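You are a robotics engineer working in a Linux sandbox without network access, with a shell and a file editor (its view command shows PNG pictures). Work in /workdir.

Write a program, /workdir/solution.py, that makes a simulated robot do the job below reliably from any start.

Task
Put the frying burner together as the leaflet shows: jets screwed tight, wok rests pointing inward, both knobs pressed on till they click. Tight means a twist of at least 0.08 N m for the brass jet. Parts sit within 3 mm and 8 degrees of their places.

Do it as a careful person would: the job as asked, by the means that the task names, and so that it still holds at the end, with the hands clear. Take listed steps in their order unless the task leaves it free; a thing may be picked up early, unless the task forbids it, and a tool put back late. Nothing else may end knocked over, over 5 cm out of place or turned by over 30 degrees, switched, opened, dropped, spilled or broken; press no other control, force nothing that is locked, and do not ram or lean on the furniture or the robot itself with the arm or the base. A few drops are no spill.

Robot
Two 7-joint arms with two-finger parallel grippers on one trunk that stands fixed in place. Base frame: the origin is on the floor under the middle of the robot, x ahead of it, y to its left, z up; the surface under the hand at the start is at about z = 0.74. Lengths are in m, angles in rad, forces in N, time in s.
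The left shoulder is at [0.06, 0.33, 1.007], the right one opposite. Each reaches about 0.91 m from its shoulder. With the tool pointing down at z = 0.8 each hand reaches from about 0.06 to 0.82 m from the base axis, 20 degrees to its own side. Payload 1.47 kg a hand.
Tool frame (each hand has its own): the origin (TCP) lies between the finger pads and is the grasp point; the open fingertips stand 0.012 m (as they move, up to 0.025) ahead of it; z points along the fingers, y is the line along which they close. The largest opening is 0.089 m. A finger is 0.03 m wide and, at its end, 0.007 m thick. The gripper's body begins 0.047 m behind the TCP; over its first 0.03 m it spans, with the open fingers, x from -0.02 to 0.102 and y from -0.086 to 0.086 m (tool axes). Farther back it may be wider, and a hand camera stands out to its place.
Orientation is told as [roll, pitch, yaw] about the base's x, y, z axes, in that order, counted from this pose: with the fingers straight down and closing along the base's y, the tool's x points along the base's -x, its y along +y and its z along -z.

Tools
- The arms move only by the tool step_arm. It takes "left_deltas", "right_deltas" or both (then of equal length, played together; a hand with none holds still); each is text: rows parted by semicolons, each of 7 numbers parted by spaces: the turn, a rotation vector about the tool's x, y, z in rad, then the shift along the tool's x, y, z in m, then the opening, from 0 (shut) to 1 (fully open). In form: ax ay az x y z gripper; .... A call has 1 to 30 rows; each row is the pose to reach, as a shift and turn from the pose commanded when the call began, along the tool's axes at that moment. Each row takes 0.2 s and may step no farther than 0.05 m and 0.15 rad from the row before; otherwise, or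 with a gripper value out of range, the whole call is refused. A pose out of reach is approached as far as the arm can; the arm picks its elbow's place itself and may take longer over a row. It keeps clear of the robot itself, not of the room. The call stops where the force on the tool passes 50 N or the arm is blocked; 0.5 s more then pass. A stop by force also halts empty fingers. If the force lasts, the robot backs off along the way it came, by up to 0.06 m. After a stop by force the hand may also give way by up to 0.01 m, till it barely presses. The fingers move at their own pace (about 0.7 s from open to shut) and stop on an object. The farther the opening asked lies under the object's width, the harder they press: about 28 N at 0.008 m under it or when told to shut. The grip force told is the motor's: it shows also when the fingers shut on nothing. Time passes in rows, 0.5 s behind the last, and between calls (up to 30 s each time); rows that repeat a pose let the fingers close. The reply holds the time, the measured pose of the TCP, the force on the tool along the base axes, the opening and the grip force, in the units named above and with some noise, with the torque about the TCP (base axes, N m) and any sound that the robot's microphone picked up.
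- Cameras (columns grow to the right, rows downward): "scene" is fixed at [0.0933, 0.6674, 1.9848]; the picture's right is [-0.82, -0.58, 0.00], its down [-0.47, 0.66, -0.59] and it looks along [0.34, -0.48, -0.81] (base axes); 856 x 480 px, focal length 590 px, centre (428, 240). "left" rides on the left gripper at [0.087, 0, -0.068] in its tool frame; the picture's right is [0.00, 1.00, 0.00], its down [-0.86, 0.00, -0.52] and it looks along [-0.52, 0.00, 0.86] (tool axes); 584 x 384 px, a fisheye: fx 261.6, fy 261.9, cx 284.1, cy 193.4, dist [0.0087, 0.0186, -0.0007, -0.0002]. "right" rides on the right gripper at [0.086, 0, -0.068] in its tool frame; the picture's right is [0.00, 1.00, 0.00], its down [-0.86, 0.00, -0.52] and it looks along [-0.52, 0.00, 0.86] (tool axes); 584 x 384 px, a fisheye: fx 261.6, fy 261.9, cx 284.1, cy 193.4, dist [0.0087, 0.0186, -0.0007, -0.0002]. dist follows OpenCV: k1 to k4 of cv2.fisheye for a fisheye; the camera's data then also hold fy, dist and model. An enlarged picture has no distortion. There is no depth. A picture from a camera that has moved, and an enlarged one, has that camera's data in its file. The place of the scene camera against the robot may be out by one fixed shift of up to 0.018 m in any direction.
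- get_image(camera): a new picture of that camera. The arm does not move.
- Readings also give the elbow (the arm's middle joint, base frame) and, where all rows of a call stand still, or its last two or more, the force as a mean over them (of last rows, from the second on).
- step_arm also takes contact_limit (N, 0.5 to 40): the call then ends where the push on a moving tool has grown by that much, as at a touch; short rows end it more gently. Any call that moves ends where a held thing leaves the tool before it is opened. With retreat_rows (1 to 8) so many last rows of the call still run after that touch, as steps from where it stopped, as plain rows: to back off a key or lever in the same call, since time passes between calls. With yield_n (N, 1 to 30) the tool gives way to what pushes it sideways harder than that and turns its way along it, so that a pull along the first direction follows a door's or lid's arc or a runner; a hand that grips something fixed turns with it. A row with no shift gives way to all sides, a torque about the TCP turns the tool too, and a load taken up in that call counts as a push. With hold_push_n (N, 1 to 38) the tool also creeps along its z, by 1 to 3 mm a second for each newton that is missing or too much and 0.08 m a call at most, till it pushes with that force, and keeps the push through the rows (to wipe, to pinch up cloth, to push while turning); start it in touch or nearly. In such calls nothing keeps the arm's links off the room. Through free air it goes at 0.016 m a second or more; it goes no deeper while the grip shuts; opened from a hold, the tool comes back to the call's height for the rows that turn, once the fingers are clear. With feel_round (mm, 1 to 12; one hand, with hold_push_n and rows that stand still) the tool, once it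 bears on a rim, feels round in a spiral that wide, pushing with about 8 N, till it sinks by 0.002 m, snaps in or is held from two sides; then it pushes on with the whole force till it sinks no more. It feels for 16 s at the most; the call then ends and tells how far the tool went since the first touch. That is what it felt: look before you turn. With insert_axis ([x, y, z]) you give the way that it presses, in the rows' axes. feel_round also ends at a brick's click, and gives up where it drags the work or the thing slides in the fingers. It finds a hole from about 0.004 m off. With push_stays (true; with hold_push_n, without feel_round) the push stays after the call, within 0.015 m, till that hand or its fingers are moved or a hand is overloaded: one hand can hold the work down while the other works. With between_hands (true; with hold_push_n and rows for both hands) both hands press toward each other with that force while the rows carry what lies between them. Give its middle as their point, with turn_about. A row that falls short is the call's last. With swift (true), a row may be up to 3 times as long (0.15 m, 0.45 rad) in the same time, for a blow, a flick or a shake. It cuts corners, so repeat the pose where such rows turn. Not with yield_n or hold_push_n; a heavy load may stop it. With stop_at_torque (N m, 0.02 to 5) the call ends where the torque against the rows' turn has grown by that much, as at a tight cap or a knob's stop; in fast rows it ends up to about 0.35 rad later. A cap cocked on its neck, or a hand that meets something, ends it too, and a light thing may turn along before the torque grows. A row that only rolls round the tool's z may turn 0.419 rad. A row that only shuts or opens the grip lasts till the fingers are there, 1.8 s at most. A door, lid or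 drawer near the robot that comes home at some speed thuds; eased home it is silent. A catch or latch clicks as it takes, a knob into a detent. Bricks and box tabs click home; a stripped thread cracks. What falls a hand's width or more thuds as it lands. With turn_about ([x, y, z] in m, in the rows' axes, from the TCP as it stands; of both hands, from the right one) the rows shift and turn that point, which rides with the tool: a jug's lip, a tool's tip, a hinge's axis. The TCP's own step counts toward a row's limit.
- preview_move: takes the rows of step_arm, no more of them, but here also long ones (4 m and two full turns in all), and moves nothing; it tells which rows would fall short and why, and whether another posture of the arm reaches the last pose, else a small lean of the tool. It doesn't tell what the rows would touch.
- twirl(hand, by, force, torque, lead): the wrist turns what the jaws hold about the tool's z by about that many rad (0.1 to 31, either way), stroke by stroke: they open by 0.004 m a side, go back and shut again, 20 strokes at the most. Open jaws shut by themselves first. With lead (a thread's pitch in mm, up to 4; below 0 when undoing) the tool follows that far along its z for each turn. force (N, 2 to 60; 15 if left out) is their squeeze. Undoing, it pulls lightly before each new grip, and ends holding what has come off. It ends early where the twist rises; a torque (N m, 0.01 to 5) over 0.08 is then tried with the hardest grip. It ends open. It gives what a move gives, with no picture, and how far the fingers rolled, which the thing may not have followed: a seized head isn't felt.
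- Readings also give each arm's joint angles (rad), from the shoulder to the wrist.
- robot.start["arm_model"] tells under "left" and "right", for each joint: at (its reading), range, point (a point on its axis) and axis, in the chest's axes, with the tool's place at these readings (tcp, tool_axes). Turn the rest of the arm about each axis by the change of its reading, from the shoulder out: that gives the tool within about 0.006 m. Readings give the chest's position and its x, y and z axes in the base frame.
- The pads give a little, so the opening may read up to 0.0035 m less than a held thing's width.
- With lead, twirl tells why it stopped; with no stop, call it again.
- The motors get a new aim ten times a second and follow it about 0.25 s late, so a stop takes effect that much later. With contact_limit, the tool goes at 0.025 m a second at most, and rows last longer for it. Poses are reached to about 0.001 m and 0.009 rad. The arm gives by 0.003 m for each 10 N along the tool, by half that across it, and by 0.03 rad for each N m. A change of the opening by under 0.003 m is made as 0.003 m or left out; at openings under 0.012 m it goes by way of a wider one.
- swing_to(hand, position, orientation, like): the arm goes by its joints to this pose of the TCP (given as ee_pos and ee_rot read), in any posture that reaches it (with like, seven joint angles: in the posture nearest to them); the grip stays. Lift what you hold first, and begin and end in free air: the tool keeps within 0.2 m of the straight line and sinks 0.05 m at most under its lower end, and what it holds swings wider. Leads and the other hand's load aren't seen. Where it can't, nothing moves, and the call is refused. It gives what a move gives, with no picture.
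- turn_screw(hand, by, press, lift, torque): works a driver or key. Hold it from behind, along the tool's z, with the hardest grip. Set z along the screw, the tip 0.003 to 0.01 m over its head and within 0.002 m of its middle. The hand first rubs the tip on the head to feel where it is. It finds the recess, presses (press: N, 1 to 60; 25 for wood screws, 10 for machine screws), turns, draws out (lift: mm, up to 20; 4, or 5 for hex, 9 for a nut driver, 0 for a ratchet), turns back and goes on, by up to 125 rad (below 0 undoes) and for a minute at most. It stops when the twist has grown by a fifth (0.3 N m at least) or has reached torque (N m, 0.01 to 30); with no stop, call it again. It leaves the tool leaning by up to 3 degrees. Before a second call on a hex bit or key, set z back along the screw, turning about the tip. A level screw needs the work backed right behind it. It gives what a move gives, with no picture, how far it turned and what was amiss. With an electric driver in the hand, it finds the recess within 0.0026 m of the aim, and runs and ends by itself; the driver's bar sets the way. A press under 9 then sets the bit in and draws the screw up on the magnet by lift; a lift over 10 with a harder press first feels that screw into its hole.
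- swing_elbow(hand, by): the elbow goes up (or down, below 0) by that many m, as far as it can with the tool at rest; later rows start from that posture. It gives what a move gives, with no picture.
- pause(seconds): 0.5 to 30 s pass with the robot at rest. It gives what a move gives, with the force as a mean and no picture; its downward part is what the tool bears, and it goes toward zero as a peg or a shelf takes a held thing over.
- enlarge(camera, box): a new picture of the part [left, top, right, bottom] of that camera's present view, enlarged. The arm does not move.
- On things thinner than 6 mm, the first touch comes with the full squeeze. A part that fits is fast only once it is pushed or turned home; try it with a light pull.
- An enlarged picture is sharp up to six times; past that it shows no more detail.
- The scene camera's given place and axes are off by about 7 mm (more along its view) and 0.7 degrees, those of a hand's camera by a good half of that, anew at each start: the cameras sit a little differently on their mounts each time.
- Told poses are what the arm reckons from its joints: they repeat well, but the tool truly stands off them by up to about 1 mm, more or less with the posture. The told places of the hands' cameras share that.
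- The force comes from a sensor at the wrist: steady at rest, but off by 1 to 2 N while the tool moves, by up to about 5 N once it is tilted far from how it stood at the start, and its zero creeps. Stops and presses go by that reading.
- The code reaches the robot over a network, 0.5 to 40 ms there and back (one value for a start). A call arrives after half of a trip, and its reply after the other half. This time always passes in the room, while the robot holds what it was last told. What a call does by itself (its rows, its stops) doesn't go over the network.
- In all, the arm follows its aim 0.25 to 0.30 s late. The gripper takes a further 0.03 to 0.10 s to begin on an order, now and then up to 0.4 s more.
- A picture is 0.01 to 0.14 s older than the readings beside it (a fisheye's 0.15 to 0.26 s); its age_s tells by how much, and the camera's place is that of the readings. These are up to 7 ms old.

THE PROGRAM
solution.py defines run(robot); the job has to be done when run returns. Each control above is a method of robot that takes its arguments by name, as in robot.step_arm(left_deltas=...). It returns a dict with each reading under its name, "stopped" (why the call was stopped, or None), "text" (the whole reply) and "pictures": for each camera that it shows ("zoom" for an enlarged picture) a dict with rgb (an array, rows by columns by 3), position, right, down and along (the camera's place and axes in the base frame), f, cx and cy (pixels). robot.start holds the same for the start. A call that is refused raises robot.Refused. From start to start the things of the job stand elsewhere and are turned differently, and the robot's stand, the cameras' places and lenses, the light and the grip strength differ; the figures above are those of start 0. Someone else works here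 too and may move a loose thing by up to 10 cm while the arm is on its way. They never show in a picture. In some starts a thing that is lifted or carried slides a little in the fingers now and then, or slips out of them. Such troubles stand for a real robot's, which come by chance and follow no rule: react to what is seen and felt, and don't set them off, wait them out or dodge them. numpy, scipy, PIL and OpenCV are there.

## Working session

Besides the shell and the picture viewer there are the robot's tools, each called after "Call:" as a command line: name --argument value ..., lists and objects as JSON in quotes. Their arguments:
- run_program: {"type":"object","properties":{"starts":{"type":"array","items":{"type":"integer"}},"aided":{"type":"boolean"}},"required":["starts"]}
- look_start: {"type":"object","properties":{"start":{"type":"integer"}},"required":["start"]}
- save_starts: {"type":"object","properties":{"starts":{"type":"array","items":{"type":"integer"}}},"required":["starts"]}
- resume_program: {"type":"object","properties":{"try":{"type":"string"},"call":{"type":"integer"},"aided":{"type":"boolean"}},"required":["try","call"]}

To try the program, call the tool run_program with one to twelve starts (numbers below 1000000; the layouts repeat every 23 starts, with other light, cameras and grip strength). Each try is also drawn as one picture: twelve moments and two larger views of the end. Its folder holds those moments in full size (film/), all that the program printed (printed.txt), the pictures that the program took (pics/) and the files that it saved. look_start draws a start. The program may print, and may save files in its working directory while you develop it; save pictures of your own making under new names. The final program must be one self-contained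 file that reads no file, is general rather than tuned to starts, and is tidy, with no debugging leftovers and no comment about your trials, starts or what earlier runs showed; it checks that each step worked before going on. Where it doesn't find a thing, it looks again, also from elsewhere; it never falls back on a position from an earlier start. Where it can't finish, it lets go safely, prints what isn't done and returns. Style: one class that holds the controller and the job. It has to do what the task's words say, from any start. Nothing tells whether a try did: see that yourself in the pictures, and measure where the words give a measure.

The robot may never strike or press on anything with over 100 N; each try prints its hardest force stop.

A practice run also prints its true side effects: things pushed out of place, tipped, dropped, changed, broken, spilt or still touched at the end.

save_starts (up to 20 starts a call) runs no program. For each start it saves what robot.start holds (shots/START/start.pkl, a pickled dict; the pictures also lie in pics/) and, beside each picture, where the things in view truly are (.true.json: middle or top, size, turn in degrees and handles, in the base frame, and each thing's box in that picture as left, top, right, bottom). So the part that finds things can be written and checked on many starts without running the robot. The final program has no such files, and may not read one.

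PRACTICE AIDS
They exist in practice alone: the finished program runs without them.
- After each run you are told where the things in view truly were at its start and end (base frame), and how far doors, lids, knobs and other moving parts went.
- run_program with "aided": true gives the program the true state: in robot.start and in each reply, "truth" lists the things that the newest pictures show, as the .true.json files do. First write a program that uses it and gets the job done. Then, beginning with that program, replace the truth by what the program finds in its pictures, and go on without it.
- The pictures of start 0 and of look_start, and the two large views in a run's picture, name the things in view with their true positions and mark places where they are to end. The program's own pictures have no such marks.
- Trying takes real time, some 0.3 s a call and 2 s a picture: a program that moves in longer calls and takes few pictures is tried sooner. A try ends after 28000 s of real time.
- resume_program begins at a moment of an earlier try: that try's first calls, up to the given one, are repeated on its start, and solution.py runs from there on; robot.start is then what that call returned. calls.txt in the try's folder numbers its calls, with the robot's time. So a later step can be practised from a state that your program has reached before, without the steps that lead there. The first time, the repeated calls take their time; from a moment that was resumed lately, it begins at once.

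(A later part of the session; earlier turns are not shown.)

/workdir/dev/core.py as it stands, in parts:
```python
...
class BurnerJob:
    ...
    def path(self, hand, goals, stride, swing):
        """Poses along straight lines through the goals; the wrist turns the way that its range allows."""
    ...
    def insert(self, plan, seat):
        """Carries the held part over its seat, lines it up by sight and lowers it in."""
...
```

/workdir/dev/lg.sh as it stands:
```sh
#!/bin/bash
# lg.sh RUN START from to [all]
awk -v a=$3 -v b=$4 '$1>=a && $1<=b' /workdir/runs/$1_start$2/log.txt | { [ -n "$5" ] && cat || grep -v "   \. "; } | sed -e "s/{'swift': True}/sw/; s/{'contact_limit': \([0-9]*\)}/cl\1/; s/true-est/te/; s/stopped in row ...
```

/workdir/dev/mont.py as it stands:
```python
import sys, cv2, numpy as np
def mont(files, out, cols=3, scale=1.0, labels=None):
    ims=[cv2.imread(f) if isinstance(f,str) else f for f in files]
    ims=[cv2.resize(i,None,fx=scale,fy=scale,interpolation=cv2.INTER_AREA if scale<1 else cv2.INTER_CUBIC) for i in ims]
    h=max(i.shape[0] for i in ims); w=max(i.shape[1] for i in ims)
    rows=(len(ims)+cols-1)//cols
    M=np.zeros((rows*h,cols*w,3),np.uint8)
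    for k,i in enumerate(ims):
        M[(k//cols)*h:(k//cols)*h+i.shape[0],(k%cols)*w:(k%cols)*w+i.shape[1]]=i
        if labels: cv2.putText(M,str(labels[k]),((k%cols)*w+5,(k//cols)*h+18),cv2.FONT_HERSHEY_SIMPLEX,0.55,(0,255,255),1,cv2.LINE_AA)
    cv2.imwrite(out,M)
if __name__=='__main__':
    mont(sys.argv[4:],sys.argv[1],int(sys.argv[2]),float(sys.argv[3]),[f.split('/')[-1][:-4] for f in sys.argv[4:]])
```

Call:
run_program --starts '[12,13,14,15,16,17,18,19,20,21,22,69]' --aided false

```text
start 12: the program ran to its end; ended at 1108 s after 873 calls; force stops 0; side effects: none; picture: runs/021_start12/film.png
truly, at the start (base frame, m): fibre seal middle [0.431, 0.199, 0.744], turned 166.0 degrees; burner head middle [0.7, 0.082, 0.766], turned -134.0 degrees; flame spreader middle [0.54, 0.185, 0.755], turned 49.0 degrees; wind shield middle [0.711, 0.324, 0.76], turned 16.0 degrees; wok rest middle [0.477, 0.041, 0.781], turned -33.0 degrees; wok rest middle [0.758, -0.489, 0.781], turned 141.0 degrees; wok rest middle [0.72, -0.287, 0.781], turned -13.0 degrees; wok rest middle [0.431, -0.23, 0.781], turned 78.0 degrees; brass jet middle [0.631, -0.255, 0.755], turned 29.0 degrees; brass jet middle [0.47, -0.505, 0.755], turned 168.0 degrees; brass jet middle [0.36, -0.027, 0.755], turned 173.0 degrees; brass jet middle [0.751, -0.373, 0.755], turned -157.0 degrees; brass jet middle [0.666, -0.493, 0.755], turned 162.0 degrees; brass jet middle [0.519, -0.443, 0.755], turned -63.0 degrees; red valve knob middle [0.364, -0.097, 0.756], turned 42.0 degrees; black valve knob middle [0.572, 0.082, 0.756], turned -57.0 degrees
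truly, at the end (base frame, m): burner head middle [0.665, -0.07, 0.824], turned -149.0 degrees; flame spreader middle [0.666, -0.07, 0.849], turned 18.0 degrees; wind shield middle [0.665, -0.07, 0.81], turned -58.0 degrees; wok rest middle [0.728, -0.132, 0.831], turned -45.0 degrees; wok rest middle [0.603, -0.132, 0.831], turned -135.0 degrees; wok rest middle [0.727, -0.007, 0.831], turned 46.0 degrees; wok rest middle [0.603, -0.007, 0.831], turned 135.0 degrees; brass jet middle [0.665, -0.03, 0.828], turned 107.0 degrees; brass jet middle [0.666, -0.11, 0.828], turned -107.0 degrees; brass jet middle [0.631, -0.091, 0.828], turned 163.0 degrees; brass jet middle [0.7, -0.09, 0.828], turned 178.0 degrees; brass jet middle [0.63, -0.051, 0.828], turned -45.0 degrees; red valve knob middle [0.517, -0.043, 0.792], turned 77.0 degrees; black valve knob middle [0.517, -0.097, 0.792], turned -77.0 degrees; jet rack middle [0.53, -0.325, 0.748], turned -90.0 degrees
Setback: the seal is not where it was.
The burner is put together.

start 13: the program ran to its end; ended at 1528 s after 1012 calls; force stops 0; side effects: none; picture: runs/021_start13/film.png
truly, at the start (base frame, m): fibre seal middle [0.47, -0.227, 0.744], turned 180.0 degrees; burner head middle [0.587, 0.178, 0.766], turned 120.0 degrees; flame spreader middle [0.429, 0.023, 0.755], turned -98.0 degrees; wind shield middle [0.663, 0.411, 0.76], turned -156.0 degrees; wok rest middle [0.464, -0.413, 0.781], turned 148.0 degrees; wok rest middle [0.764, -0.17, 0.781], turned -96.0 degrees; wok rest middle [0.773, -0.33, 0.781], turned 176.0 degrees; wok rest middle [0.68, -0.346, 0.781], turned 51.0 degrees; brass jet middle [0.684, -0.178, 0.755], turned -65.0 degrees; brass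 jet middle [0.568, -0.274, 0.763], turned 5.0 degrees; brass jet middle [0.538, -0.108, 0.755], turned -46.0 degrees; brass jet middle [0.806, -0.484, 0.755], turned -108.0 degrees; brass jet middle [0.427, -0.313, 0.755], turned -40.0 degrees; brass jet middle [0.394, -0.16, 0.755], turned -63.0 degrees; red valve knob middle [0.798, -0.259, 0.756], turned 126.0 degrees; black valve knob middle [0.461, 0.152, 0.756], turned 113.0 degrees
truly, at the end (base frame, m): burner head middle [0.716, -0.02, 0.824], turned 90.0 degrees; flame spreader middle [0.716, -0.02, 0.849], turned -112.0 degrees; wind shield middle [0.715, -0.019, 0.81], turned -139.0 degrees; wok rest middle [0.778, -0.082, 0.831], turned -45.0 degrees; wok rest middle [0.653, -0.082, 0.831], turned -135.0 degrees; wok rest middle [0.653, 0.042, 0.831], turned 135.0 degrees; wok rest middle [0.778, 0.043, 0.831], turned 45.0 degrees; brass jet middle [0.75, -0.04, 0.828], turned -71.0 degrees; brass jet middle [0.716, -0.06, 0.828], turned 57.0 degrees; brass jet middle [0.715, 0.02, 0.828], turned 30.0 degrees; brass jet middle [0.75, 0.0, 0.828], turned -62.0 degrees; brass jet middle [0.681, -0.04, 0.828], turned -15.0 degrees; brass jet middle [0.681, 0.0, 0.828], turned -15.0 degrees; red valve knob middle [0.567, 0.007, 0.792], turned 159.0 degrees; black valve knob middle [0.567, -0.047, 0.792], turned 134.0 degrees; jet rack middle [0.581, -0.309, 0.748], turned -92.0 degrees
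Setback: the jet is not where it was.
The burner is put together.

start 14: the program ran to its end; ended at 1176 s after 867 calls; force stops 0; side effects: none; picture: runs/021_start14/film.png
truly, at the start (base frame, m): fibre seal middle [0.654, 0.388, 0.744], turned 52.0 degrees; burner head middle [0.569, 0.236, 0.766], turned -20.0 degrees; flame spreader middle [0.377, 0.236, 0.755], turned -117.0 degrees; wind shield middle [0.813, 0.387, 0.76], turned -15.0 degrees; wok rest middle [0.615, -0.167, 0.781], turned -92.0 degrees; wok rest middle [0.66, -0.415, 0.781], turned 16.0 degrees; wok rest middle [0.676, -0.273, 0.781], turned 138.0 degrees; wok rest middle [0.804, -0.23, 0.781], turned -103.0 degrees; brass jet middle [0.737, -0.247, 0.755], turned 18.0 degrees; brass jet middle [0.613, -0.274, 0.755], turned 13.0 degrees; brass jet middle [0.436, -0.27, 0.755], turned -177.0 degrees; brass jet middle [0.534, 0.122, 0.755], turned 50.0 degrees; brass jet middle [0.476, -0.166, 0.755], turned -8.0 degrees; brass jet middle [0.518, -0.133, 0.755], turned -46.0 degrees; red valve knob middle [0.356, -0.299, 0.756], turned -162.0 degrees; black valve knob middle [0.431, 0.043, 0.756], turned -82.0 degrees
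truly, at the end (base frame, m): burner head middle [0.666, -0.02, 0.824], turned -30.0 degrees; flame spreader middle [0.666, -0.02, 0.849], turned -142.0 degrees; wind shield middle [0.665, -0.02, 0.81], turned -51.0 degrees; wok rest middle [0.728, -0.082, 0.831], turned -45.0 degrees; wok rest middle [0.728, 0.042, 0.831], turned 46.0 degrees; wok rest middle [0.603, 0.042, 0.831], turned 135.0 degrees; wok rest middle [0.603, -0.082, 0.831], turned -135.0 degrees; brass jet middle [0.631, -0.04, 0.828], turned 44.0 degrees; brass jet middle [0.631, 0.0, 0.828], turned 27.0 degrees; brass jet middle [0.666, -0.06, 0.828], turned -133.0 degrees; brass jet middle [0.7, 0.0, 0.828], turned 77.0 degrees; brass jet middle [0.666, 0.02, 0.828], turned 30.0 degrees; brass jet middle [0.7, -0.04, 0.828], turned -13.0 degrees; red valve knob middle [0.517, 0.007, 0.792], turned -102.0 degrees; black valve knob middle [0.517, -0.047, 0.792], turned -52.0 degrees; jet rack middle [0.53, -0.275, 0.748], turned -90.0 degrees
The burner is put together.

start 15: the program ran to its end; ended at 1548 s after 1062 calls; force stops 0; side effects: none; picture: runs/021_start15/film.png
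truly, at the start (base frame, m): fibre seal middle [0.412, 0.141, 0.744], turned -173.0 degrees; burner head middle [0.787, 0.127, 0.766], turned -82.0 degrees; flame spreader middle [0.587, 0.058, 0.755], turned 83.0 degrees; wind shield middle [0.719, 0.319, 0.76], turned -126.0 degrees; wok rest middle [0.845, -0.533, 0.781], turned -119.0 degrees; wok rest middle [0.439, -0.434, 0.781], turned 76.0 degrees; wok rest middle [0.663, -0.588, 0.781], turned 81.0 degrees; wok rest middle [0.818, -0.313, 0.781], turned 71.0 degrees; brass jet middle [0.568, -0.034, 0.755], turned -162.0 degrees; brass jet middle [0.664, -0.47, 0.755], turned 149.0 degrees; brass jet middle [0.712, -0.282, 0.755], turned 180.0 degrees; brass jet middle [0.682, -0.401, 0.755], turned 143.0 degrees; brass jet middle [0.444, -0.282, 0.755], turned 3.0 degrees; brass jet middle [0.687, -0.322, 0.755], turned -13.0 degrees; red valve knob middle [0.42, -0.172, 0.756], turned 20.0 degrees; black valve knob middle [0.427, -0.082, 0.756], turned 147.0 degrees
truly, at the end (base frame, m): burner head middle [0.716, -0.12, 0.824], turned -89.0 degrees; flame spreader middle [0.716, -0.119, 0.849], turned 69.0 degrees; wind shield middle [0.715, -0.12, 0.81], turned -166.0 degrees; wok rest middle [0.653, -0.183, 0.831], turned -135.0 degrees; wok rest middle [0.778, -0.057, 0.831], turned 45.0 degrees; wok rest middle [0.778, -0.182, 0.831], turned -45.0 degrees; wok rest middle [0.653, -0.057, 0.831], turned 135.0 degrees; brass jet middle [0.68, -0.1, 0.828], turned -133.0 degrees; brass jet middle [0.715, -0.08, 0.828], turned 174.0 degrees; brass jet middle [0.681, -0.14, 0.828], turned 153.0 degrees; brass jet middle [0.751, -0.139, 0.828], turned 129.0 degrees; brass jet middle [0.716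, -0.16, 0.828], turned 59.0 degrees; brass jet middle [0.75, -0.099, 0.828], turned 3.0 degrees; red valve knob middle [0.567, -0.093, 0.792], turned -18.0 degrees; black valve knob middle [0.567, -0.147, 0.792], turned -171.0 degrees; jet rack middle [0.58, -0.375, 0.748], turned -90.0 degrees
Setback: the seal is not where it was.
Setback: the rest has slipped out of the fingers.
The burner is put together.

start 16: the program ran to its end; ended at 1205 s after 902 calls; force stops 0; side effects: none; picture: runs/021_start16/film.png
truly, at the start (base frame, m): fibre seal middle [0.44, 0.066, 0.744], turned -54.0 degrees; burner head middle [0.682, 0.161, 0.766], turned 137.0 degrees; flame spreader middle [0.426, 0.362, 0.755], turned 92.0 degrees; wind shield middle [0.735, 0.385, 0.76], turned 93.0 degrees; wok rest middle [0.615, -0.277, 0.781], turned -108.0 degrees; wok rest middle [0.734, -0.209, 0.781], turned 152.0 degrees; wok rest middle [0.44, -0.429, 0.781], turned 78.0 degrees; wok rest middle [0.594, -0.38, 0.781], turned 4.0 degrees; brass jet middle [0.69, -0.413, 0.755], turned 13.0 degrees; brass jet middle [0.738, -0.287, 0.755], turned 91.0 degrees; brass jet middle [0.649, -0.204, 0.755], turned -47.0 degrees; brass jet middle [0.319, -0.125, 0.755], turned -39.0 degrees; brass jet middle [0.511, -0.154, 0.755], turned 96.0 degrees; brass jet middle [0.424, -0.046, 0.755], turned -116.0 degrees; red valve knob middle [0.443, -0.241, 0.756], turned 161.0 degrees; black valve knob middle [0.45, 0.26, 0.756], turned 39.0 degrees
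truly, at the end (base frame, m): burner head middle [0.666, -0.02, 0.824], turned 150.0 degrees; flame spreader middle [0.666, -0.02, 0.849], turned -39.0 degrees; wind shield middle [0.665, -0.019, 0.81], turned 5.0 degrees; wok rest middle [0.603, -0.082, 0.831], turned -135.0 degrees; wok rest middle [0.603, 0.042, 0.831], turned 135.0 degrees; wok rest middle [0.727, 0.043, 0.831], turned 45.0 degrees; wok rest middle [0.728, -0.082, 0.831], turned -45.0 degrees; brass jet middle [0.665, 0.02, 0.828], turned 71.0 degrees; brass jet middle [0.666, -0.06, 0.828], turned 147.0 degrees; brass jet middle [0.631, 0.0, 0.828], turned -61.0 degrees; brass jet middle [0.631, -0.04, 0.828], turned -42.0 degrees; brass jet middle [0.7, -0.04, 0.828], turned 81.0 degrees; red valve knob middle [0.517, 0.007, 0.792], turned -139.0 degrees; black valve knob middle [0.517, -0.047, 0.792], turned -13.0 degrees; jet rack middle [0.53, -0.275, 0.748], turned -90.0 degrees
Setback: the seal is not where it was.
The burner is put together.

start 17: the program ran to its end; ended at 1091 s after 881 calls; force stops 0; side effects: none; picture: runs/021_start17/film.png
truly, at the start (base frame, m): fibre seal middle [0.5, 0.262, 0.744], turned 75.0 degrees; burner head middle [0.728, 0.085, 0.766], turned 122.0 degrees; flame spreader middle [0.499, 0.057, 0.755], turned 93.0 degrees; wind shield middle [0.7, 0.287, 0.76], turned -121.0 degrees; wok rest middle [0.413, -0.492, 0.781], turned 55.0 degrees; wok rest middle [0.771, -0.284, 0.781], turned -112.0 degrees; wok rest middle [0.754, -0.511, 0.781], turned 27.0 degrees; wok rest middle [0.654, -0.276, 0.781], turned -13.0 degrees; brass jet middle [0.563, -0.268, 0.755], turned 51.0 degrees; brass jet middle [0.477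, -0.491, 0.755], turned 3.0 degrees; brass jet middle [0.624, -0.42, 0.755], turned -31.0 degrees; brass jet middle [0.555, -0.569, 0.755], turned 27.0 degrees; brass jet middle [0.737, -0.45, 0.755], turned 10.0 degrees; brass jet middle [0.728, -0.352, 0.755], turned 96.0 degrees; red valve knob middle [0.637, -0.37, 0.756], turned 97.0 degrees; black valve knob middle [0.425, -0.039, 0.756], turned 126.0 degrees
truly, at the end (base frame, m): burner head middle [0.665, -0.12, 0.824], turned 87.0 degrees; flame spreader middle [0.665, -0.12, 0.849], turned 76.0 degrees; wind shield middle [0.665, -0.12, 0.81], turned -95.0 degrees; wok rest middle [0.727, -0.182, 0.831], turned -44.0 degrees; wok rest middle [0.603, -0.182, 0.831], turned -135.0 degrees; wok rest middle [0.602, -0.057, 0.831], turned 135.0 degrees; wok rest middle [0.727, -0.057, 0.831], turned 45.0 degrees; brass jet middle [0.663, -0.16, 0.828], turned 111.0 degrees; brass jet middle [0.701, -0.102, 0.828], turned 39.0 degrees; brass jet middle [0.667, -0.08, 0.828], turned 60.0 degrees; brass jet middle [0.699, -0.142, 0.828], turned 27.0 degrees; brass jet middle [0.631, -0.098, 0.828], turned 26.0 degrees; brass jet middle [0.63, -0.138, 0.828], turned 115.0 degrees; red valve knob middle [0.517, -0.093, 0.792], turned 97.0 degrees; black valve knob middle [0.517, -0.147, 0.792], turned 156.0 degrees; jet rack middle [0.53, -0.375, 0.748], turned -90.0 degrees
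Setback: the seal is not where it was.
The burner is put together.

start 18: the program ran to its end; ended at 1234 s after 921 calls; force stops 0; side effects: none; picture: runs/021_start18/film.png
truly, at the start (base frame, m): fibre seal middle [0.488, 0.314, 0.744], turned 113.0 degrees; burner head middle [0.693, 0.158, 0.766], turned -88.0 degrees; flame spreader middle [0.407, 0.083, 0.755], turned 174.0 degrees; wind shield middle [0.811, 0.468, 0.76], turned -148.0 degrees; wok rest middle [0.494, -0.086, 0.781], turned 63.0 degrees; wok rest middle [0.662, -0.175, 0.781], turned 96.0 degrees; wok rest middle [0.604, -0.105, 0.781], turned -40.0 degrees; wok rest middle [0.612, -0.35, 0.781], turned 0.0 degrees; brass jet middle [0.687, -0.271, 0.755], turned -99.0 degrees; brass jet middle [0.716, -0.11, 0.755], turned 61.0 degrees; brass jet middle [0.708, -0.192, 0.755], turned -12.0 degrees; brass jet middle [0.705, -0.381, 0.755], turned -91.0 degrees; brass jet middle [0.553, -0.331, 0.755], turned 97.0 degrees; brass jet middle [0.578, -0.418, 0.755], turned -175.0 degrees; red valve knob middle [0.367, -0.246, 0.756], turned 45.0 degrees; black valve knob middle [0.6, 0.441, 0.756], turned -164.0 degrees
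truly, at the end (base frame, m): burner head middle [0.666, 0.03, 0.824], turned -91.0 degrees; flame spreader middle [0.666, 0.03, 0.849], turned 175.0 degrees; wind shield middle [0.665, 0.03, 0.81], turned -119.0 degrees; wok rest middle [0.728, -0.032, 0.831], turned -45.0 degrees; wok rest middle [0.603, -0.032, 0.831], turned -135.0 degrees; wok rest middle [0.727, 0.093, 0.831], turned 44.0 degrees; wok rest middle [0.603, 0.092, 0.831], turned 135.0 degrees; brass jet middle [0.631, 0.01, 0.828], turned -4.0 degrees; brass jet middle [0.631, 0.05, 0.828], turned -1.0 degrees; brass jet middle [0.7, 0.01, 0.828], turned -79.0 degrees; brass jet middle [0.665, -0.01, 0.828], turned 129.0 degrees; brass jet middle [0.666, 0.07, 0.828], turned -124.0 degrees; red valve knob middle [0.517, 0.057, 0.792], turned 94.0 degrees; black valve knob middle [0.517, 0.003, 0.792], turned 112.0 degrees
Setback: the spreader is not between the fingers.
The burner is put together.

start 19: the program ran to its end; ended at 1160 s after 928 calls; force stops 0; side effects: none; picture: runs/021_start19/film.png
truly, at the start (base frame, m): fibre seal middle [0.576, 0.249, 0.744], turned 25.0 degrees; burner head middle [0.613, 0.132, 0.766], turned 106.0 degrees; flame spreader middle [0.512, 0.012, 0.755], turned -41.0 degrees; wind shield middle [0.733, 0.403, 0.76], turned 17.0 degrees; wok rest middle [0.642, -0.255, 0.781], turned 130.0 degrees; wok rest middle [0.481, -0.46, 0.781], turned 166.0 degrees; wok rest middle [0.645, -0.43, 0.781], turned -166.0 degrees; wok rest middle [0.703, -0.283, 0.781], turned 76.0 degrees; brass jet middle [0.672, -0.495, 0.755], turned 26.0 degrees; brass jet middle [0.591, -0.479, 0.755], turned 71.0 degrees; brass jet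 middle [0.482, -0.258, 0.763], turned -99.0 degrees; brass jet middle [0.444, -0.357, 0.755], turned 4.0 degrees; brass jet middle [0.649, -0.371, 0.755], turned 5.0 degrees; brass jet middle [0.457, -0.314, 0.748], turned -90.0 degrees; red valve knob middle [0.418, -0.236, 0.756], turned -163.0 degrees; black valve knob middle [0.482, 0.294, 0.756], turned -141.0 degrees
truly, at the end (base frame, m): burner head middle [0.665, -0.07, 0.824], turned 88.0 degrees; flame spreader middle [0.666, -0.07, 0.849], turned -130.0 degrees; wind shield middle [0.665, -0.07, 0.81], turned -73.0 degrees; wok rest middle [0.603, -0.008, 0.831], turned 135.0 degrees; wok rest middle [0.603, -0.132, 0.831], turned -135.0 degrees; brass jet middle [0.664, -0.11, 0.828], turned 119.0 degrees; brass jet middle [0.631, -0.049, 0.828], turned -92.0 degrees; brass jet middle [0.666, -0.03, 0.828], turned -1.0 degrees; brass jet middle [0.63, -0.089, 0.828], turned -135.0 degrees; red valve knob middle [0.517, -0.043, 0.792], turned -102.0 degrees; black valve knob middle [0.517, -0.097, 0.792], turned 158.0 degrees; jet rack middle [0.531, -0.32, 0.748], turned -88.0 degrees; sambal cup middle [0.475, 0.845, 0.757], turned -90.0 degrees
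Setback: the jet has slipped out of the fingers.
Setback: the jet has slipped out of the fingers.
The burner is put together.

start 20: the program ran to its end; ended at 1088 s after 880 calls; force stops 0; side effects: none; picture: runs/021_start20/film.png
truly, at the start (base frame, m): fibre seal middle [0.465, 0.332, 0.744], turned -164.0 degrees; burner head middle [0.643, 0.133, 0.766], turned -171.0 degrees; flame spreader middle [0.465, 0.228, 0.755], turned -21.0 degrees; wind shield middle [0.714, 0.348, 0.76], turned 71.0 degrees; wok rest middle [0.36, -0.339, 0.781], turned 6.0 degrees; wok rest middle [0.672, -0.241, 0.781], turned 74.0 degrees; wok rest middle [0.544, -0.469, 0.781], turned -137.0 degrees; wok rest middle [0.769, -0.303, 0.781], turned -82.0 degrees; brass jet middle [0.396, -0.217, 0.755], turned -78.0 degrees; brass jet middle [0.401, 0.039, 0.755], turned -6.0 degrees; brass jet middle [0.383, -0.107, 0.755], turned -136.0 degrees; brass jet middle [0.724, -0.306, 0.755], turned 155.0 degrees; brass jet middle [0.447, -0.126, 0.755], turned -29.0 degrees; brass jet middle [0.665, -0.42, 0.755], turned -18.0 degrees; red valve knob middle [0.489, -0.192, 0.756], turned 162.0 degrees; black valve knob middle [0.532, 0.183, 0.756], turned -172.0 degrees
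truly, at the end (base frame, m): burner head middle [0.665, -0.07, 0.824], turned 149.0 degrees; flame spreader middle [0.665, -0.07, 0.849], turned -50.0 degrees; wind shield middle [0.665, -0.071, 0.81], turned -6.0 degrees; wok rest middle [0.603, -0.007, 0.831], turned 135.0 degrees; wok rest middle [0.603, -0.132, 0.831], turned -135.0 degrees; brass jet middle [0.63, -0.09, 0.828], turned -74.0 degrees; brass jet middle [0.665, -0.11, 0.828], turned 31.0 degrees; brass jet middle [0.666, -0.03, 0.828], turned 140.0 degrees; brass jet middle [0.631, -0.05, 0.828], turned 179.0 degrees; brass jet middle [0.7, -0.051, 0.828], turned -25.0 degrees; brass jet middle [0.7, -0.091, 0.828], turned -39.0 degrees; red valve knob middle [0.517, -0.043, 0.792], turned -168.0 degrees; black valve knob middle [0.517, -0.097, 0.792], turned 131.0 degrees; jet rack middle [0.53, -0.325, 0.748], turned -90.0 degrees; sambal cup middle [0.475, 0.845, 0.757], turned -90.0 degrees
Setback: the jet is not where it was.
Setback: the jet is not between the fingers.
The burner is put together.

start 21: the program ran to its end; ended at 1138 s after 891 calls; force stops 0; side effects: none; picture: runs/021_start21/film.png
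truly, at the start (base frame, m): fibre seal middle [0.425, -0.155, 0.744], turned 171.0 degrees; burner head middle [0.705, 0.097, 0.766], turned 2.0 degrees; flame spreader middle [0.514, 0.091, 0.755], turned -28.0 degrees; wind shield middle [0.638, 0.348, 0.76], turned 102.0 degrees; wok rest middle [0.536, -0.258, 0.781], turned -40.0 degrees; wok rest middle [0.643, -0.392, 0.781], turned -109.0 degrees; wok rest middle [0.628, -0.289, 0.781], turned 93.0 degrees; wok rest middle [0.834, -0.465, 0.781], turned 2.0 degrees; brass jet middle [0.411, -0.352, 0.755], turned -150.0 degrees; brass jet middle [0.567, -0.492, 0.755], turned 53.0 degrees; brass jet middle [0.64, -0.45, 0.755], turned -116.0 degrees; brass jet middle [0.747, -0.463, 0.755], turned 42.0 degrees; brass jet middle [0.776, -0.403, 0.755], turned 33.0 degrees; brass jet middle [0.415, -0.086, 0.755], turned -42.0 degrees; red valve knob middle [0.398, -0.519, 0.756], turned 32.0 degrees; black valve knob middle [0.502, 0.195, 0.756], turned -10.0 degrees
truly, at the end (base frame, m): burner head middle [0.665, -0.12, 0.824], turned -30.0 degrees; flame spreader middle [0.665, -0.12, 0.849], turned -62.0 degrees; wind shield middle [0.665, -0.119, 0.81], turned 115.0 degrees; wok rest middle [0.727, -0.057, 0.831], turned 45.0 degrees; wok rest middle [0.728, -0.182, 0.831], turned -45.0 degrees; wok rest middle [0.603, -0.058, 0.831], turned 135.0 degrees; wok rest middle [0.603, -0.182, 0.831], turned -135.0 degrees; brass jet middle [0.7, -0.14, 0.828], turned -177.0 degrees; brass jet middle [0.665, -0.08, 0.828], turned 155.0 degrees; brass jet middle [0.631, -0.14, 0.828], turned -166.0 degrees; brass jet middle [0.665, -0.16, 0.828], turned 76.0 degrees; brass jet middle [0.631, -0.1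, 0.828], turned 52.0 degrees; brass jet middle [0.7, -0.1, 0.828], turned -50.0 degrees; red valve knob middle [0.517, -0.093, 0.792], turned 48.0 degrees; black valve knob middle [0.517, -0.147, 0.792], turned 9.0 degrees; jet rack middle [0.53, -0.375, 0.748], turned -90.0 degrees
Setback: the jet is not between the fingers.
The burner is put together.

start 22: the program ran to its end; ended at 1188 s after 892 calls; force stops 0; side effects: none; picture: runs/021_start22/film.png
truly, at the start (base frame, m): fibre seal middle [0.423, 0.315, 0.744], turned -114.0 degrees; burner head middle [0.713, 0.268, 0.766], turned -76.0 degrees; flame spreader middle [0.582, 0.398, 0.755], turned 44.0 degrees; wind shield middle [0.739, 0.456, 0.76], turned 120.0 degrees; wok rest middle [0.522, 0.163, 0.781], turned 134.0 degrees; wok rest middle [0.711, -0.272, 0.781], turned -14.0 degrees; wok rest middle [0.465, -0.354, 0.781], turned 26.0 degrees; wok rest middle [0.735, -0.186, 0.781], turned -115.0 degrees; brass jet middle [0.455, -0.028, 0.755], turned 5.0 degrees; brass jet middle [0.43, -0.195, 0.755], turned -115.0 degrees; brass jet middle [0.749, -0.057, 0.755], turned 172.0 degrees; brass jet middle [0.371, -0.295, 0.755], turned 148.0 degrees; brass jet middle [0.626, -0.28, 0.755], turned -173.0 degrees; brass jet middle [0.651, -0.344, 0.755], turned -93.0 degrees; red valve knob middle [0.538, 0.232, 0.756], turned 78.0 degrees; black valve knob middle [0.416, 0.169, 0.756], turned -153.0 degrees
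truly, at the end (base frame, m): burner head middle [0.665, 0.08, 0.824], turned -91.0 degrees; flame spreader middle [0.666, 0.08, 0.849], turned 15.0 degrees; wind shield middle [0.666, 0.08, 0.81], turned 79.0 degrees; wok rest middle [0.727, 0.142, 0.831], turned 45.0 degrees; wok rest middle [0.603, 0.017, 0.831], turned -135.0 degrees; wok rest middle [0.603, 0.142, 0.831], turned 135.0 degrees; wok rest middle [0.728, 0.018, 0.831], turned -45.0 degrees; brass jet middle [0.7, 0.099, 0.828], turned 48.0 degrees; brass jet middle [0.7, 0.059, 0.828], turned -95.0 degrees; brass jet middle [0.63, 0.06, 0.828], turned -179.0 degrees; brass jet middle [0.666, 0.12, 0.828], turned -157.0 degrees; brass jet middle [0.631, 0.1, 0.828], turned 179.0 degrees; brass jet middle [0.665, 0.04, 0.828], turned -33.0 degrees; red valve knob middle [0.517, 0.107, 0.792], turned 71.0 degrees; black valve knob middle [0.517, 0.053, 0.792], turned 168.0 degrees
The burner is put together.

start 69: the program ran to its end; ended at 1116 s after 853 calls; force stops 0; side effects: none; picture: runs/021_start69/film.png
truly, at the start (base frame, m): fibre seal middle [0.519, 0.186, 0.744], turned -91.0 degrees; burner head middle [0.643, 0.168, 0.766], turned -56.0 degrees; flame spreader middle [0.445, 0.174, 0.755], turned -83.0 degrees; wind shield middle [0.601, 0.407, 0.76], turned -17.0 degrees; wok rest middle [0.394, -0.277, 0.781], turned -72.0 degrees; wok rest middle [0.64, -0.226, 0.781], turned -86.0 degrees; wok rest middle [0.811, -0.35, 0.781], turned 18.0 degrees; wok rest middle [0.515, -0.427, 0.781], turned -148.0 degrees; brass jet middle [0.724, -0.251, 0.755], turned 45.0 degrees; brass jet middle [0.722, -0.481, 0.755], turned -43.0 degrees; brass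 jet middle [0.368, -0.177, 0.755], turned -176.0 degrees; brass jet middle [0.469, -0.353, 0.748], turned -13.0 degrees; brass jet middle [0.744, -0.208, 0.755], turned -112.0 degrees; brass jet middle [0.365, -0.385, 0.755], turned 6.0 degrees; red valve knob middle [0.425, 0.005, 0.756], turned -73.0 degrees; black valve knob middle [0.513, 0.252, 0.756], turned 85.0 degrees
truly, at the end (base frame, m): burner head middle [0.665, -0.02, 0.824], turned -90.0 degrees; flame spreader middle [0.666, -0.02, 0.849], turned -114.0 degrees; wind shield middle [0.665, -0.02, 0.81], turned -5.0 degrees; wok rest middle [0.604, -0.082, 0.831], turned -135.0 degrees; wok rest middle [0.603, 0.042, 0.831], turned 135.0 degrees; wok rest middle [0.728, 0.043, 0.831], turned 45.0 degrees; wok rest middle [0.728, -0.081, 0.831], turned -45.0 degrees; brass jet middle [0.7, -0.041, 0.828], turned 45.0 degrees; brass jet middle [0.7, -0.001, 0.828], turned -3.0 degrees; brass jet middle [0.665, -0.06, 0.828], turned 71.0 degrees; brass jet middle [0.631, -0.04, 0.828], turned -152.0 degrees; brass jet middle [0.666, 0.02, 0.828], turned -91.0 degrees; brass jet middle [0.631, 0.0, 0.828], turned 147.0 degrees; red valve knob middle [0.517, 0.007, 0.792], turned -42.0 degrees; black valve knob middle [0.517, -0.047, 0.792], turned 27.0 degrees; jet rack middle [0.525, -0.254, 0.748], turned -95.0 degrees
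The burner is put together.
```

```bash
cd /workdir; cp -r dev/src dev/src_bak_0230; python3 - <<'E'
import cv2,glob,numpy as np,sys
sys.path.insert(0,'dev')
from mont import mont
S=[12,13,14,15,16,17,18,19,20,21,22,69]; ims=[]
for s in S:
    f=sorted(glob.glob(f'runs/021_start{s}/pics/*t.png'))[-1]; ims.append(cv2.resize(np.uint8(255*(cv2.imread(f)/255.)**.7),None,fx=.62,fy=.62,interpolation=cv2.INTER_AREA))
mont(ims,'/tmp/end.png',4,1,S)
E
for s in 12 13 14 15 16 17 18 19 20 21 22 69; do L=runs/021_start$s/log.txt; echo "$s $(grep -m1 ' things ' $L | sed -E 's/.*things ([0-9]+) (rack [^;]*);.*/\1 \2/') | pushed $(grep ' pushed ' $L | awk '{printf "%s ",$3}') | last turn $(grep ' turn ' $L | tail -1 | awk '{print $3,$5}') | twists $(awk '/ twist /{t=$3} !/ twist /&&!/ \. /{if(t!="")printf "%.2f ",t; t=""}' $L) | pressed $(grep -c 'pressed.*True' $L)/$(grep -c ' pressed' $L) | bug $(grep -c BUG $L)"; done
```

```text
12 17 rack 0.57 0.530 -0.326 0.740 | pushed -0.05295  | last turn 1 1.125 | twists 0.24 0.31 0.19 0.15 0.26 0.16  | pressed 2/2 | bug 0
13 17 rack 0.57 0.582 -0.310 0.740 | pushed  | last turn 0 0.1119 | twists 0.24 0.00 0.14 0.29 0.15 0.19 0.17  | pressed 2/2 | bug 0
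14 17 rack 0.57 0.530 -0.276 0.740 | pushed -0.03725  | last turn 0 -0.08789 | twists 0.22 0.23 0.29 0.15 0.22 0.17  | pressed 2/2 | bug 0
15 17 rack 0.58 0.581 -0.376 0.740 | pushed  | last turn 2 2.989 | twists 0.26 -0.00 0.14 0.02 0.13 0.15 0.24 0.15  | pressed 2/2 | bug 0
16 17 rack 0.58 0.530 -0.273 0.739 | pushed -0.06991  | last turn 1 1.481 | twists 0.16 0.16 0.25 0.15 0.17 0.17  | pressed 2/2 | bug 0
17 17 rack 0.58 0.530 -0.376 0.740 | pushed  | last turn -5 -4.962 | twists 0.19 0.27 0.24 0.15 0.20 0.30  | pressed 2/2 | bug 0
18 17 rack 0.58 0.529 -0.226 0.740 | pushed -0.07016  | last turn -1 -1.755 | twists 0.20 0.20 0.28 0.27 0.27 0.15  | pressed 2/2 | bug 0
19 17 rack 0.55 0.532 -0.320 0.740 | pushed  | last turn -3 -2.825 | twists 0.23 0.16 0.23 0.32 0.27 0.15  | pressed 2/2 | bug 0
20 17 rack 0.59 0.530 -0.326 0.740 | pushed -0.03985  | last turn -1 -1.094 | twists 0.15 0.30 0.15 0.15 0.23 0.22  | pressed 2/2 | bug 0
21 17 rack 0.54 0.531 -0.375 0.740 | pushed -0.089  | last turn 0 0.273 | twists 0.15 0.17 0.15 0.23 0.25 0.25  | pressed 2/2 | bug 0
22 17 rack 0.61 0.529 -0.176 0.740 | pushed  | last turn -2 -1.697 | twists 0.15 0.18 0.15 0.22 0.16 0.20  | pressed 2/2 | bug 0
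69 17 rack 0.64 0.526 -0.256 0.740 | pushed  | last turn -1 -1.112 | twists 0.18 0.16 0.16 0.17 0.25 0.25  | pressed 2/2 | bug 0
```

View /tmp/end.png

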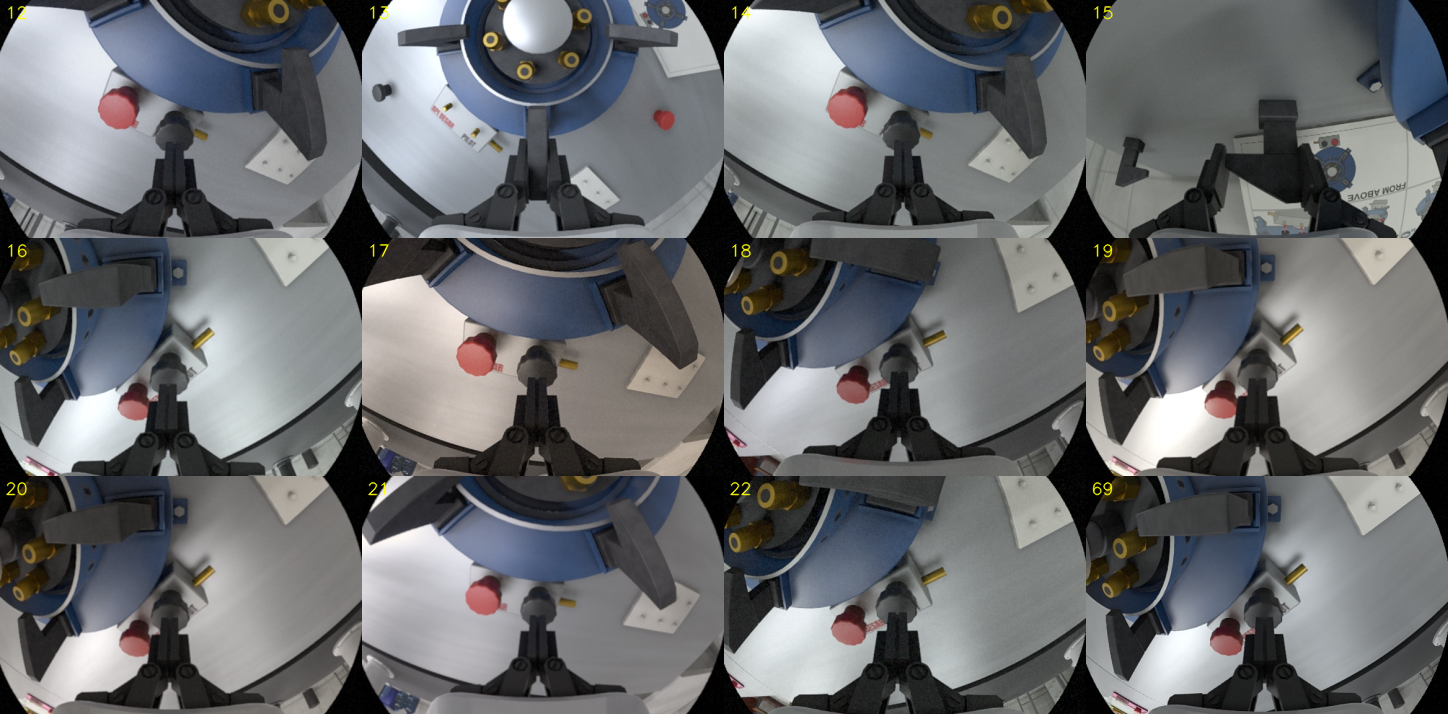

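```bash
cd /workdir; ls runs/021_start15/pics/*.png | wc -l; ls runs/021_start12/pics/*.png | wc -l; cat runs/021_start15/printed.txt; grep -E "==== seat|strokes|stroke |twist|SETBACK" runs/021_start15/log.txt | sed -E 's/\(real[^)]*\)//' | awk '/ twist /{printf " tw%.2f/w%.1f",$3,$4*1000; next} / stroke /{printf " %s",substr($3,1,1); next} {printf "\n%s",$0}' | cut -c1-330 | head -40
```

```text
255
238
Setback: the seal is not where it was.
Setback: the rest has slipped out of the fingers.
The burner is put together.

 103.7  ==== seat seal
 131.3 SETBACK the seal is not where it was
 190.7  ==== seat head
 227.5  ==== seat jet
 272.6 strokes right False 2.04 11.46 T T T T T T T T T F
 388.9 strokes right False 0.84 5.73 tw0.04/w16.3 tw0.09/w16.3 tw0.11/w16.3 tw0.15/w16.3 tw0.14/w16.3 tw0.14/w16.3 tw0.26/w16.8
 401.4  ==== seat jet
 439.2 strokes right False 2.16 5.73 T T T T T T T T T F
 566.0 strokes right False 0.84 5.73 tw-0.00/w18.7 tw-0.01/w18.7 tw-0.02/w18.7 tw-0.02/w18.7 tw-0.01/w18.7 tw-0.01/w18.7 tw0.01/w18.7 tw0.00/w18.7 tw0.01/w18.7 tw-0.00/w18.7 tw-0.00/w18.7 tw-0.00/w18.7 tw0.02/w18.7 tw-0.01/w18.5 tw-0.00/w18.5 tw-0.00/w18.5
 592.6 strokes right False 2.52 11.46 T T T F
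 645.5 strokes right False 0.84 5.73 tw0.04/w18.5 tw0.01/w18.5 tw-0.00/w18.0 tw-0.03/w17.5 tw-0.09/w16.8 tw-0.02/w16.8 tw0.05/w16.3 tw0.11/w16.3 tw0.12/w16.3 tw0.14/w16.3
 661.4  ==== seat jet
 701.1 strokes right False 2.76 5.73 T T T T T F
 793.1 strokes right False 0.96 5.73 tw0.00/w18.7 tw0.01/w18.7 tw0.01/w18.7 tw0.01/w18.7 tw0.02/w18.7 tw0.00/w18.7 tw0.02/w18.7 tw0.00/w18.7 tw0.01/w18.7 tw0.01/w18.7 tw0.02/w18.7 tw0.02/w18.7 tw0.02/w18.7 tw0.03/w18.7 tw0.03/w18.7 tw0.03/w18.7 tw0.02/w18.7 tw0.03/w18.7 tw0.02/w18.7
 820.3 strokes right False 2.76 5.73 T T F
 863.8 strokes right False 0.96 5.73 tw-0.01/w18.0 tw-0.04/w17.5 tw-0.07/w17.3 tw0.01/w16.3 tw0.06/w16.3 tw0.06/w16.3 tw0.09/w16.3 tw0.10/w16.3 tw0.11/w16.3 tw0.13/w16.3
 878.0  ==== seat jet
 914.2 strokes right True 5.4 0 T T T F
 961.4 strokes right True 1.1 0 tw-0.02/w18.0 tw-0.06/w17.5 tw-0.08/w17.3 tw0.04/w16.3 tw0.05/w16.3 tw0.11/w16.3 tw0.10/w16.3 tw0.13/w16.3 tw0.14/w16.3 tw0.15/w16.3
 975.6  ==== seat jet
1011.3 strokes right True 5.4 0 T T T F
1058.8 strokes right True 1.1 0 tw0.14/w18.5 tw0.14/w18.5 tw0.24/w18.5
1067.5  ==== seat jet
1102.2 strokes right True 5.4 0 T T T F
1149.7 strokes right True 1.1 0 tw0.12/w18.0 tw0.14/w18.0 tw0.15/w18.0
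1159.5  ==== seat spreader
1187.7  ==== seat shield
1225.2  ==== seat rest
1264.5  ==== seat rest
1307.9  ==== seat rest
1334.0 SETBACK the rest has slipped out of the fingers
1430.5  ==== seat rest
1474.8  ==== seat red knob
1510.1  ==== seat black knob
```

View /workdir/runs/021_start15/film.png

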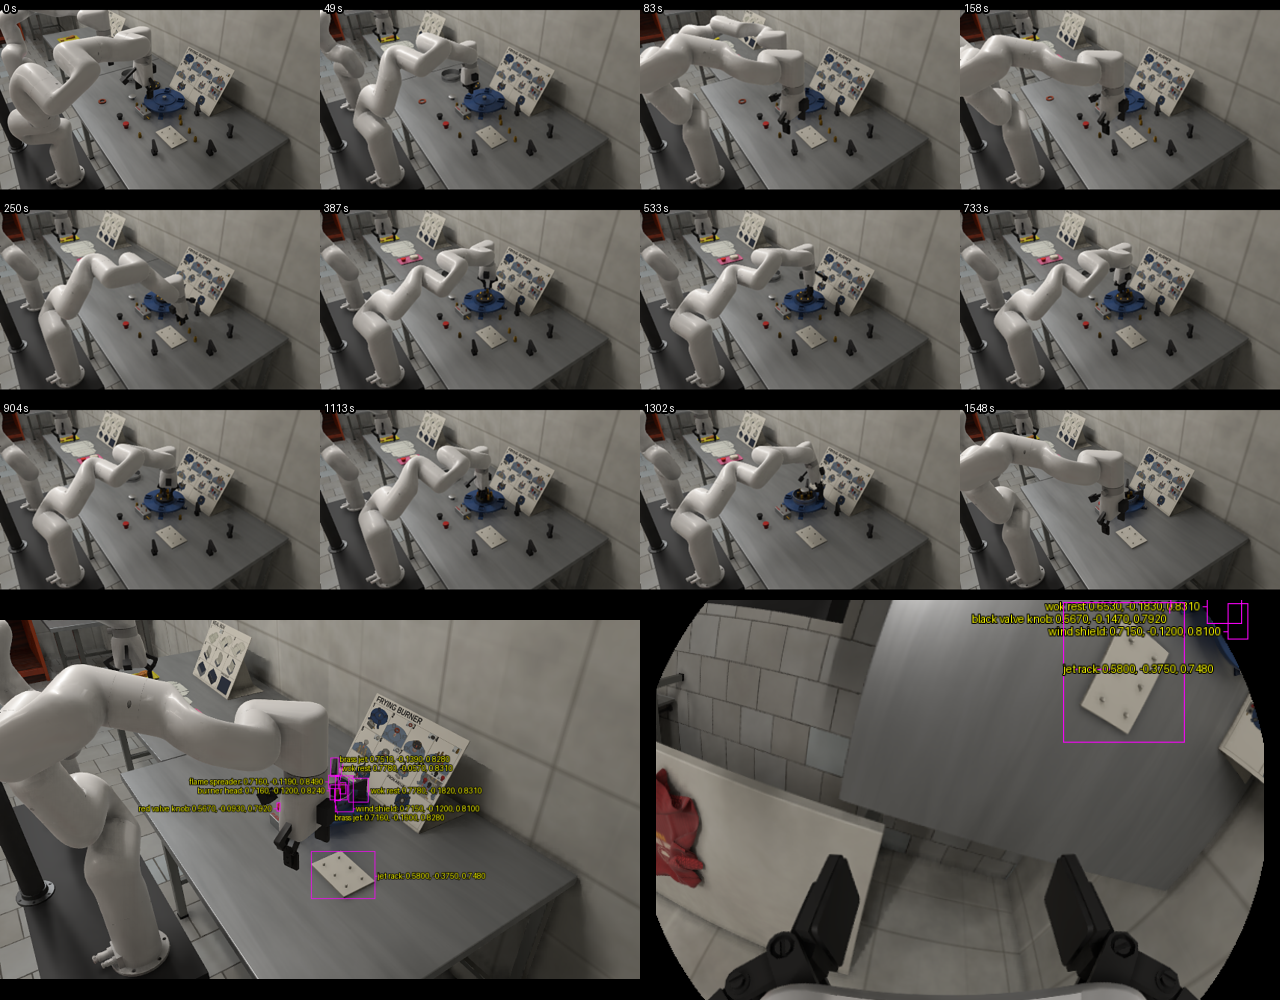

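```bash
cd /workdir; t=$(grep '==== seat spreader' runs/021_start17/log.txt | awk '{print int($1)}'); W=150 dev/lg.sh 021 17 $((t-16)) $((t+32)) | grep -v twist; echo; for s in 12 16 18 21; do t=$(grep ' pushed ' runs/021_start$s/log.txt | awk '{print int($1)}'); W=110 dev/lg.sh 021 $s $((t-9)) $((t+7)) | grep -E "turn|pushed|head"; echo; done
```

```text
 801.5 strokes right True 1.1 0
 817.5 turn -4 was 1.835 3.111
 817.5 fit123 head 0.45 moved 0.7 -0.7 0.0 0.0 0.0 0.1 
 817.5 fit124 jet 0.65 moved -0.6 -0.1 -0.3 0.0 -0.3 -2.8 
 817.5 seated jet 0.6535 [-0.60 -0.05 -0.29] 0.2675
 817.5 (real 1416 cpu 58 MB 319) ==== seat spreader
 817.5 plan spreader right 0.01114 tilts 0 0 w 0.05 gaps 0.005 0.005 [499.2 56.4 779.0] [665.1 -119.9 873.0]
 825.1 fit125 spreader 0.40 moved -0.2 0.7 0.0 0.0 0.0 0.0 
 825.1 fit126 spreader 0.39 moved 0.0 -0.4 0.0 0.0 0.0 0.4 
 829.4 fit127 spreader 0.44 moved 0.0 0.4 0.0 0.0 0.0 0.3 
 831.2 gripped spreader 0.0496 28.1 0.1374
 832.2 fit128 spreader 0.38 moved 0.2 0.2 0.0 0.0 0.0 0.2 
 837.9 fit129 spreader* 0.36 moved -0.2 -0.0 -0.0 -0.2 0.5 0.1 
 837.9 fit130 spreader* 0.29 moved -0.5 -0.1 2.7 -1.3 2.8 -0.2 
 837.9 fit131 spreader* 0.18 moved -0.0 -0.1 0.1 0.3 -0.8 -0.2 
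 837.9 fit132 spreader* 0.14 moved -0.9 -0.4 0.7 -0.3 0.7 0.0 
 837.9 fit133 spreader* 0.35 moved 1.9 1.1 1.3 1.1 -1.8 -0.2 
 837.9 gauged [0.36 0.25 0.14 0.11 0.26] 
 837.9 turn -5 was -3.906 2.697
 837.9 fit134 head 0.52 moved -0.2 -0.1 0.0 0.0 0.0 0.0 
 842.0 lowered spreader 0.09684 [-0.06 -0.26]
 845.7 turn -5 was -4.962 3.375
 845.7 fit135 head 0.57 moved -0.0 0.1 0.0 0.0 0.0 0.0 
 845.7 fit136 spreader 0.68 moved 0.3 -0.2 0.4 -0.5 -0.1 0.0 
 845.7 seated spreader 0.6847 [0.27 -0.19 0.36] 0.5183
 845.7 (real 1458 cpu 60 MB 319) ==== seat shield
 845.7 plan shield left 0.7407 tilts 0 0 w 0.0044 gaps 0.005 0.005 [695.1 357.2 790.5] [628.9 -58.6 840.5]

 812.5 turn -5 was -0.9334 3.449
 812.5 fit127 head 0.57 moved 0.6 -0.3 0.0 0.0 0.0 0.2 
 816.5 turn -5 was -4.597 3.82
 816.5 fit129 head 0.53 moved -0.0 -0.4 0.0 0.0 0.0 -0.2 
 820.5 pushed -0.05295 [-0.7, 1.4, 0.9]
 823.9 turn 1 was -5.295 3.733
 823.9 fit130 head 0.56 moved 0.0 -0.6 0.0 0.0 0.0 -0.0 

 912.5 turn -7 was -3.046 3.42
 912.5 fit124 head 0.50 moved 0.2 -0.8 0.0 0.0 0.0 0.1 
 916.7 turn -7 was -6.896 3.7
 916.7 fit126 head 0.59 moved 0.0 -0.0 0.0 0.0 0.0 0.0 
 920.8 pushed -0.06991 [-1.5, 0.2, -0.8]
 924.1 turn 1 was -6.991 3.576
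 924.1 fit127 head 0.55 moved 0.5 0.2 0.0 0.0 0.0 0.0 

 908.8 turn -8 was -3.646 3.593
 908.8 fit122 head 0.48 moved -0.4 -0.2 0.0 0.0 0.0 0.1 
 913.3 turn -7 was -7.856 3.702
 913.3 fit124 head 0.60 moved 0.4 -0.3 0.0 0.0 0.0 -0.0 
 917.5 pushed -0.07016 [0.6, -0.6, 1.8]
 920.8 turn -1 was -7.016 3.822
 920.8 fit125 head 0.59 moved 0.3 0.0 0.0 0.0 0.0 0.0 

 805.0 turn -9 was -3.101 3.898
 805.0 fit123 head 0.58 moved -0.1 -0.4 0.0 0.0 0.0 -0.1 
 809.6 turn -9 was -9.133 3.825
 809.6 fit125 head 0.62 moved 0.4 0.1 0.0 0.0 0.0 0.1 
 814.1 pushed -0.089 [-0.8, 0.6, 0.4]
 817.3 turn 0 was -8.9 3.898
 817.3 fit126 head 0.63 moved 0.4 -0.5 0.0 0.0 0.0 0.1 
```

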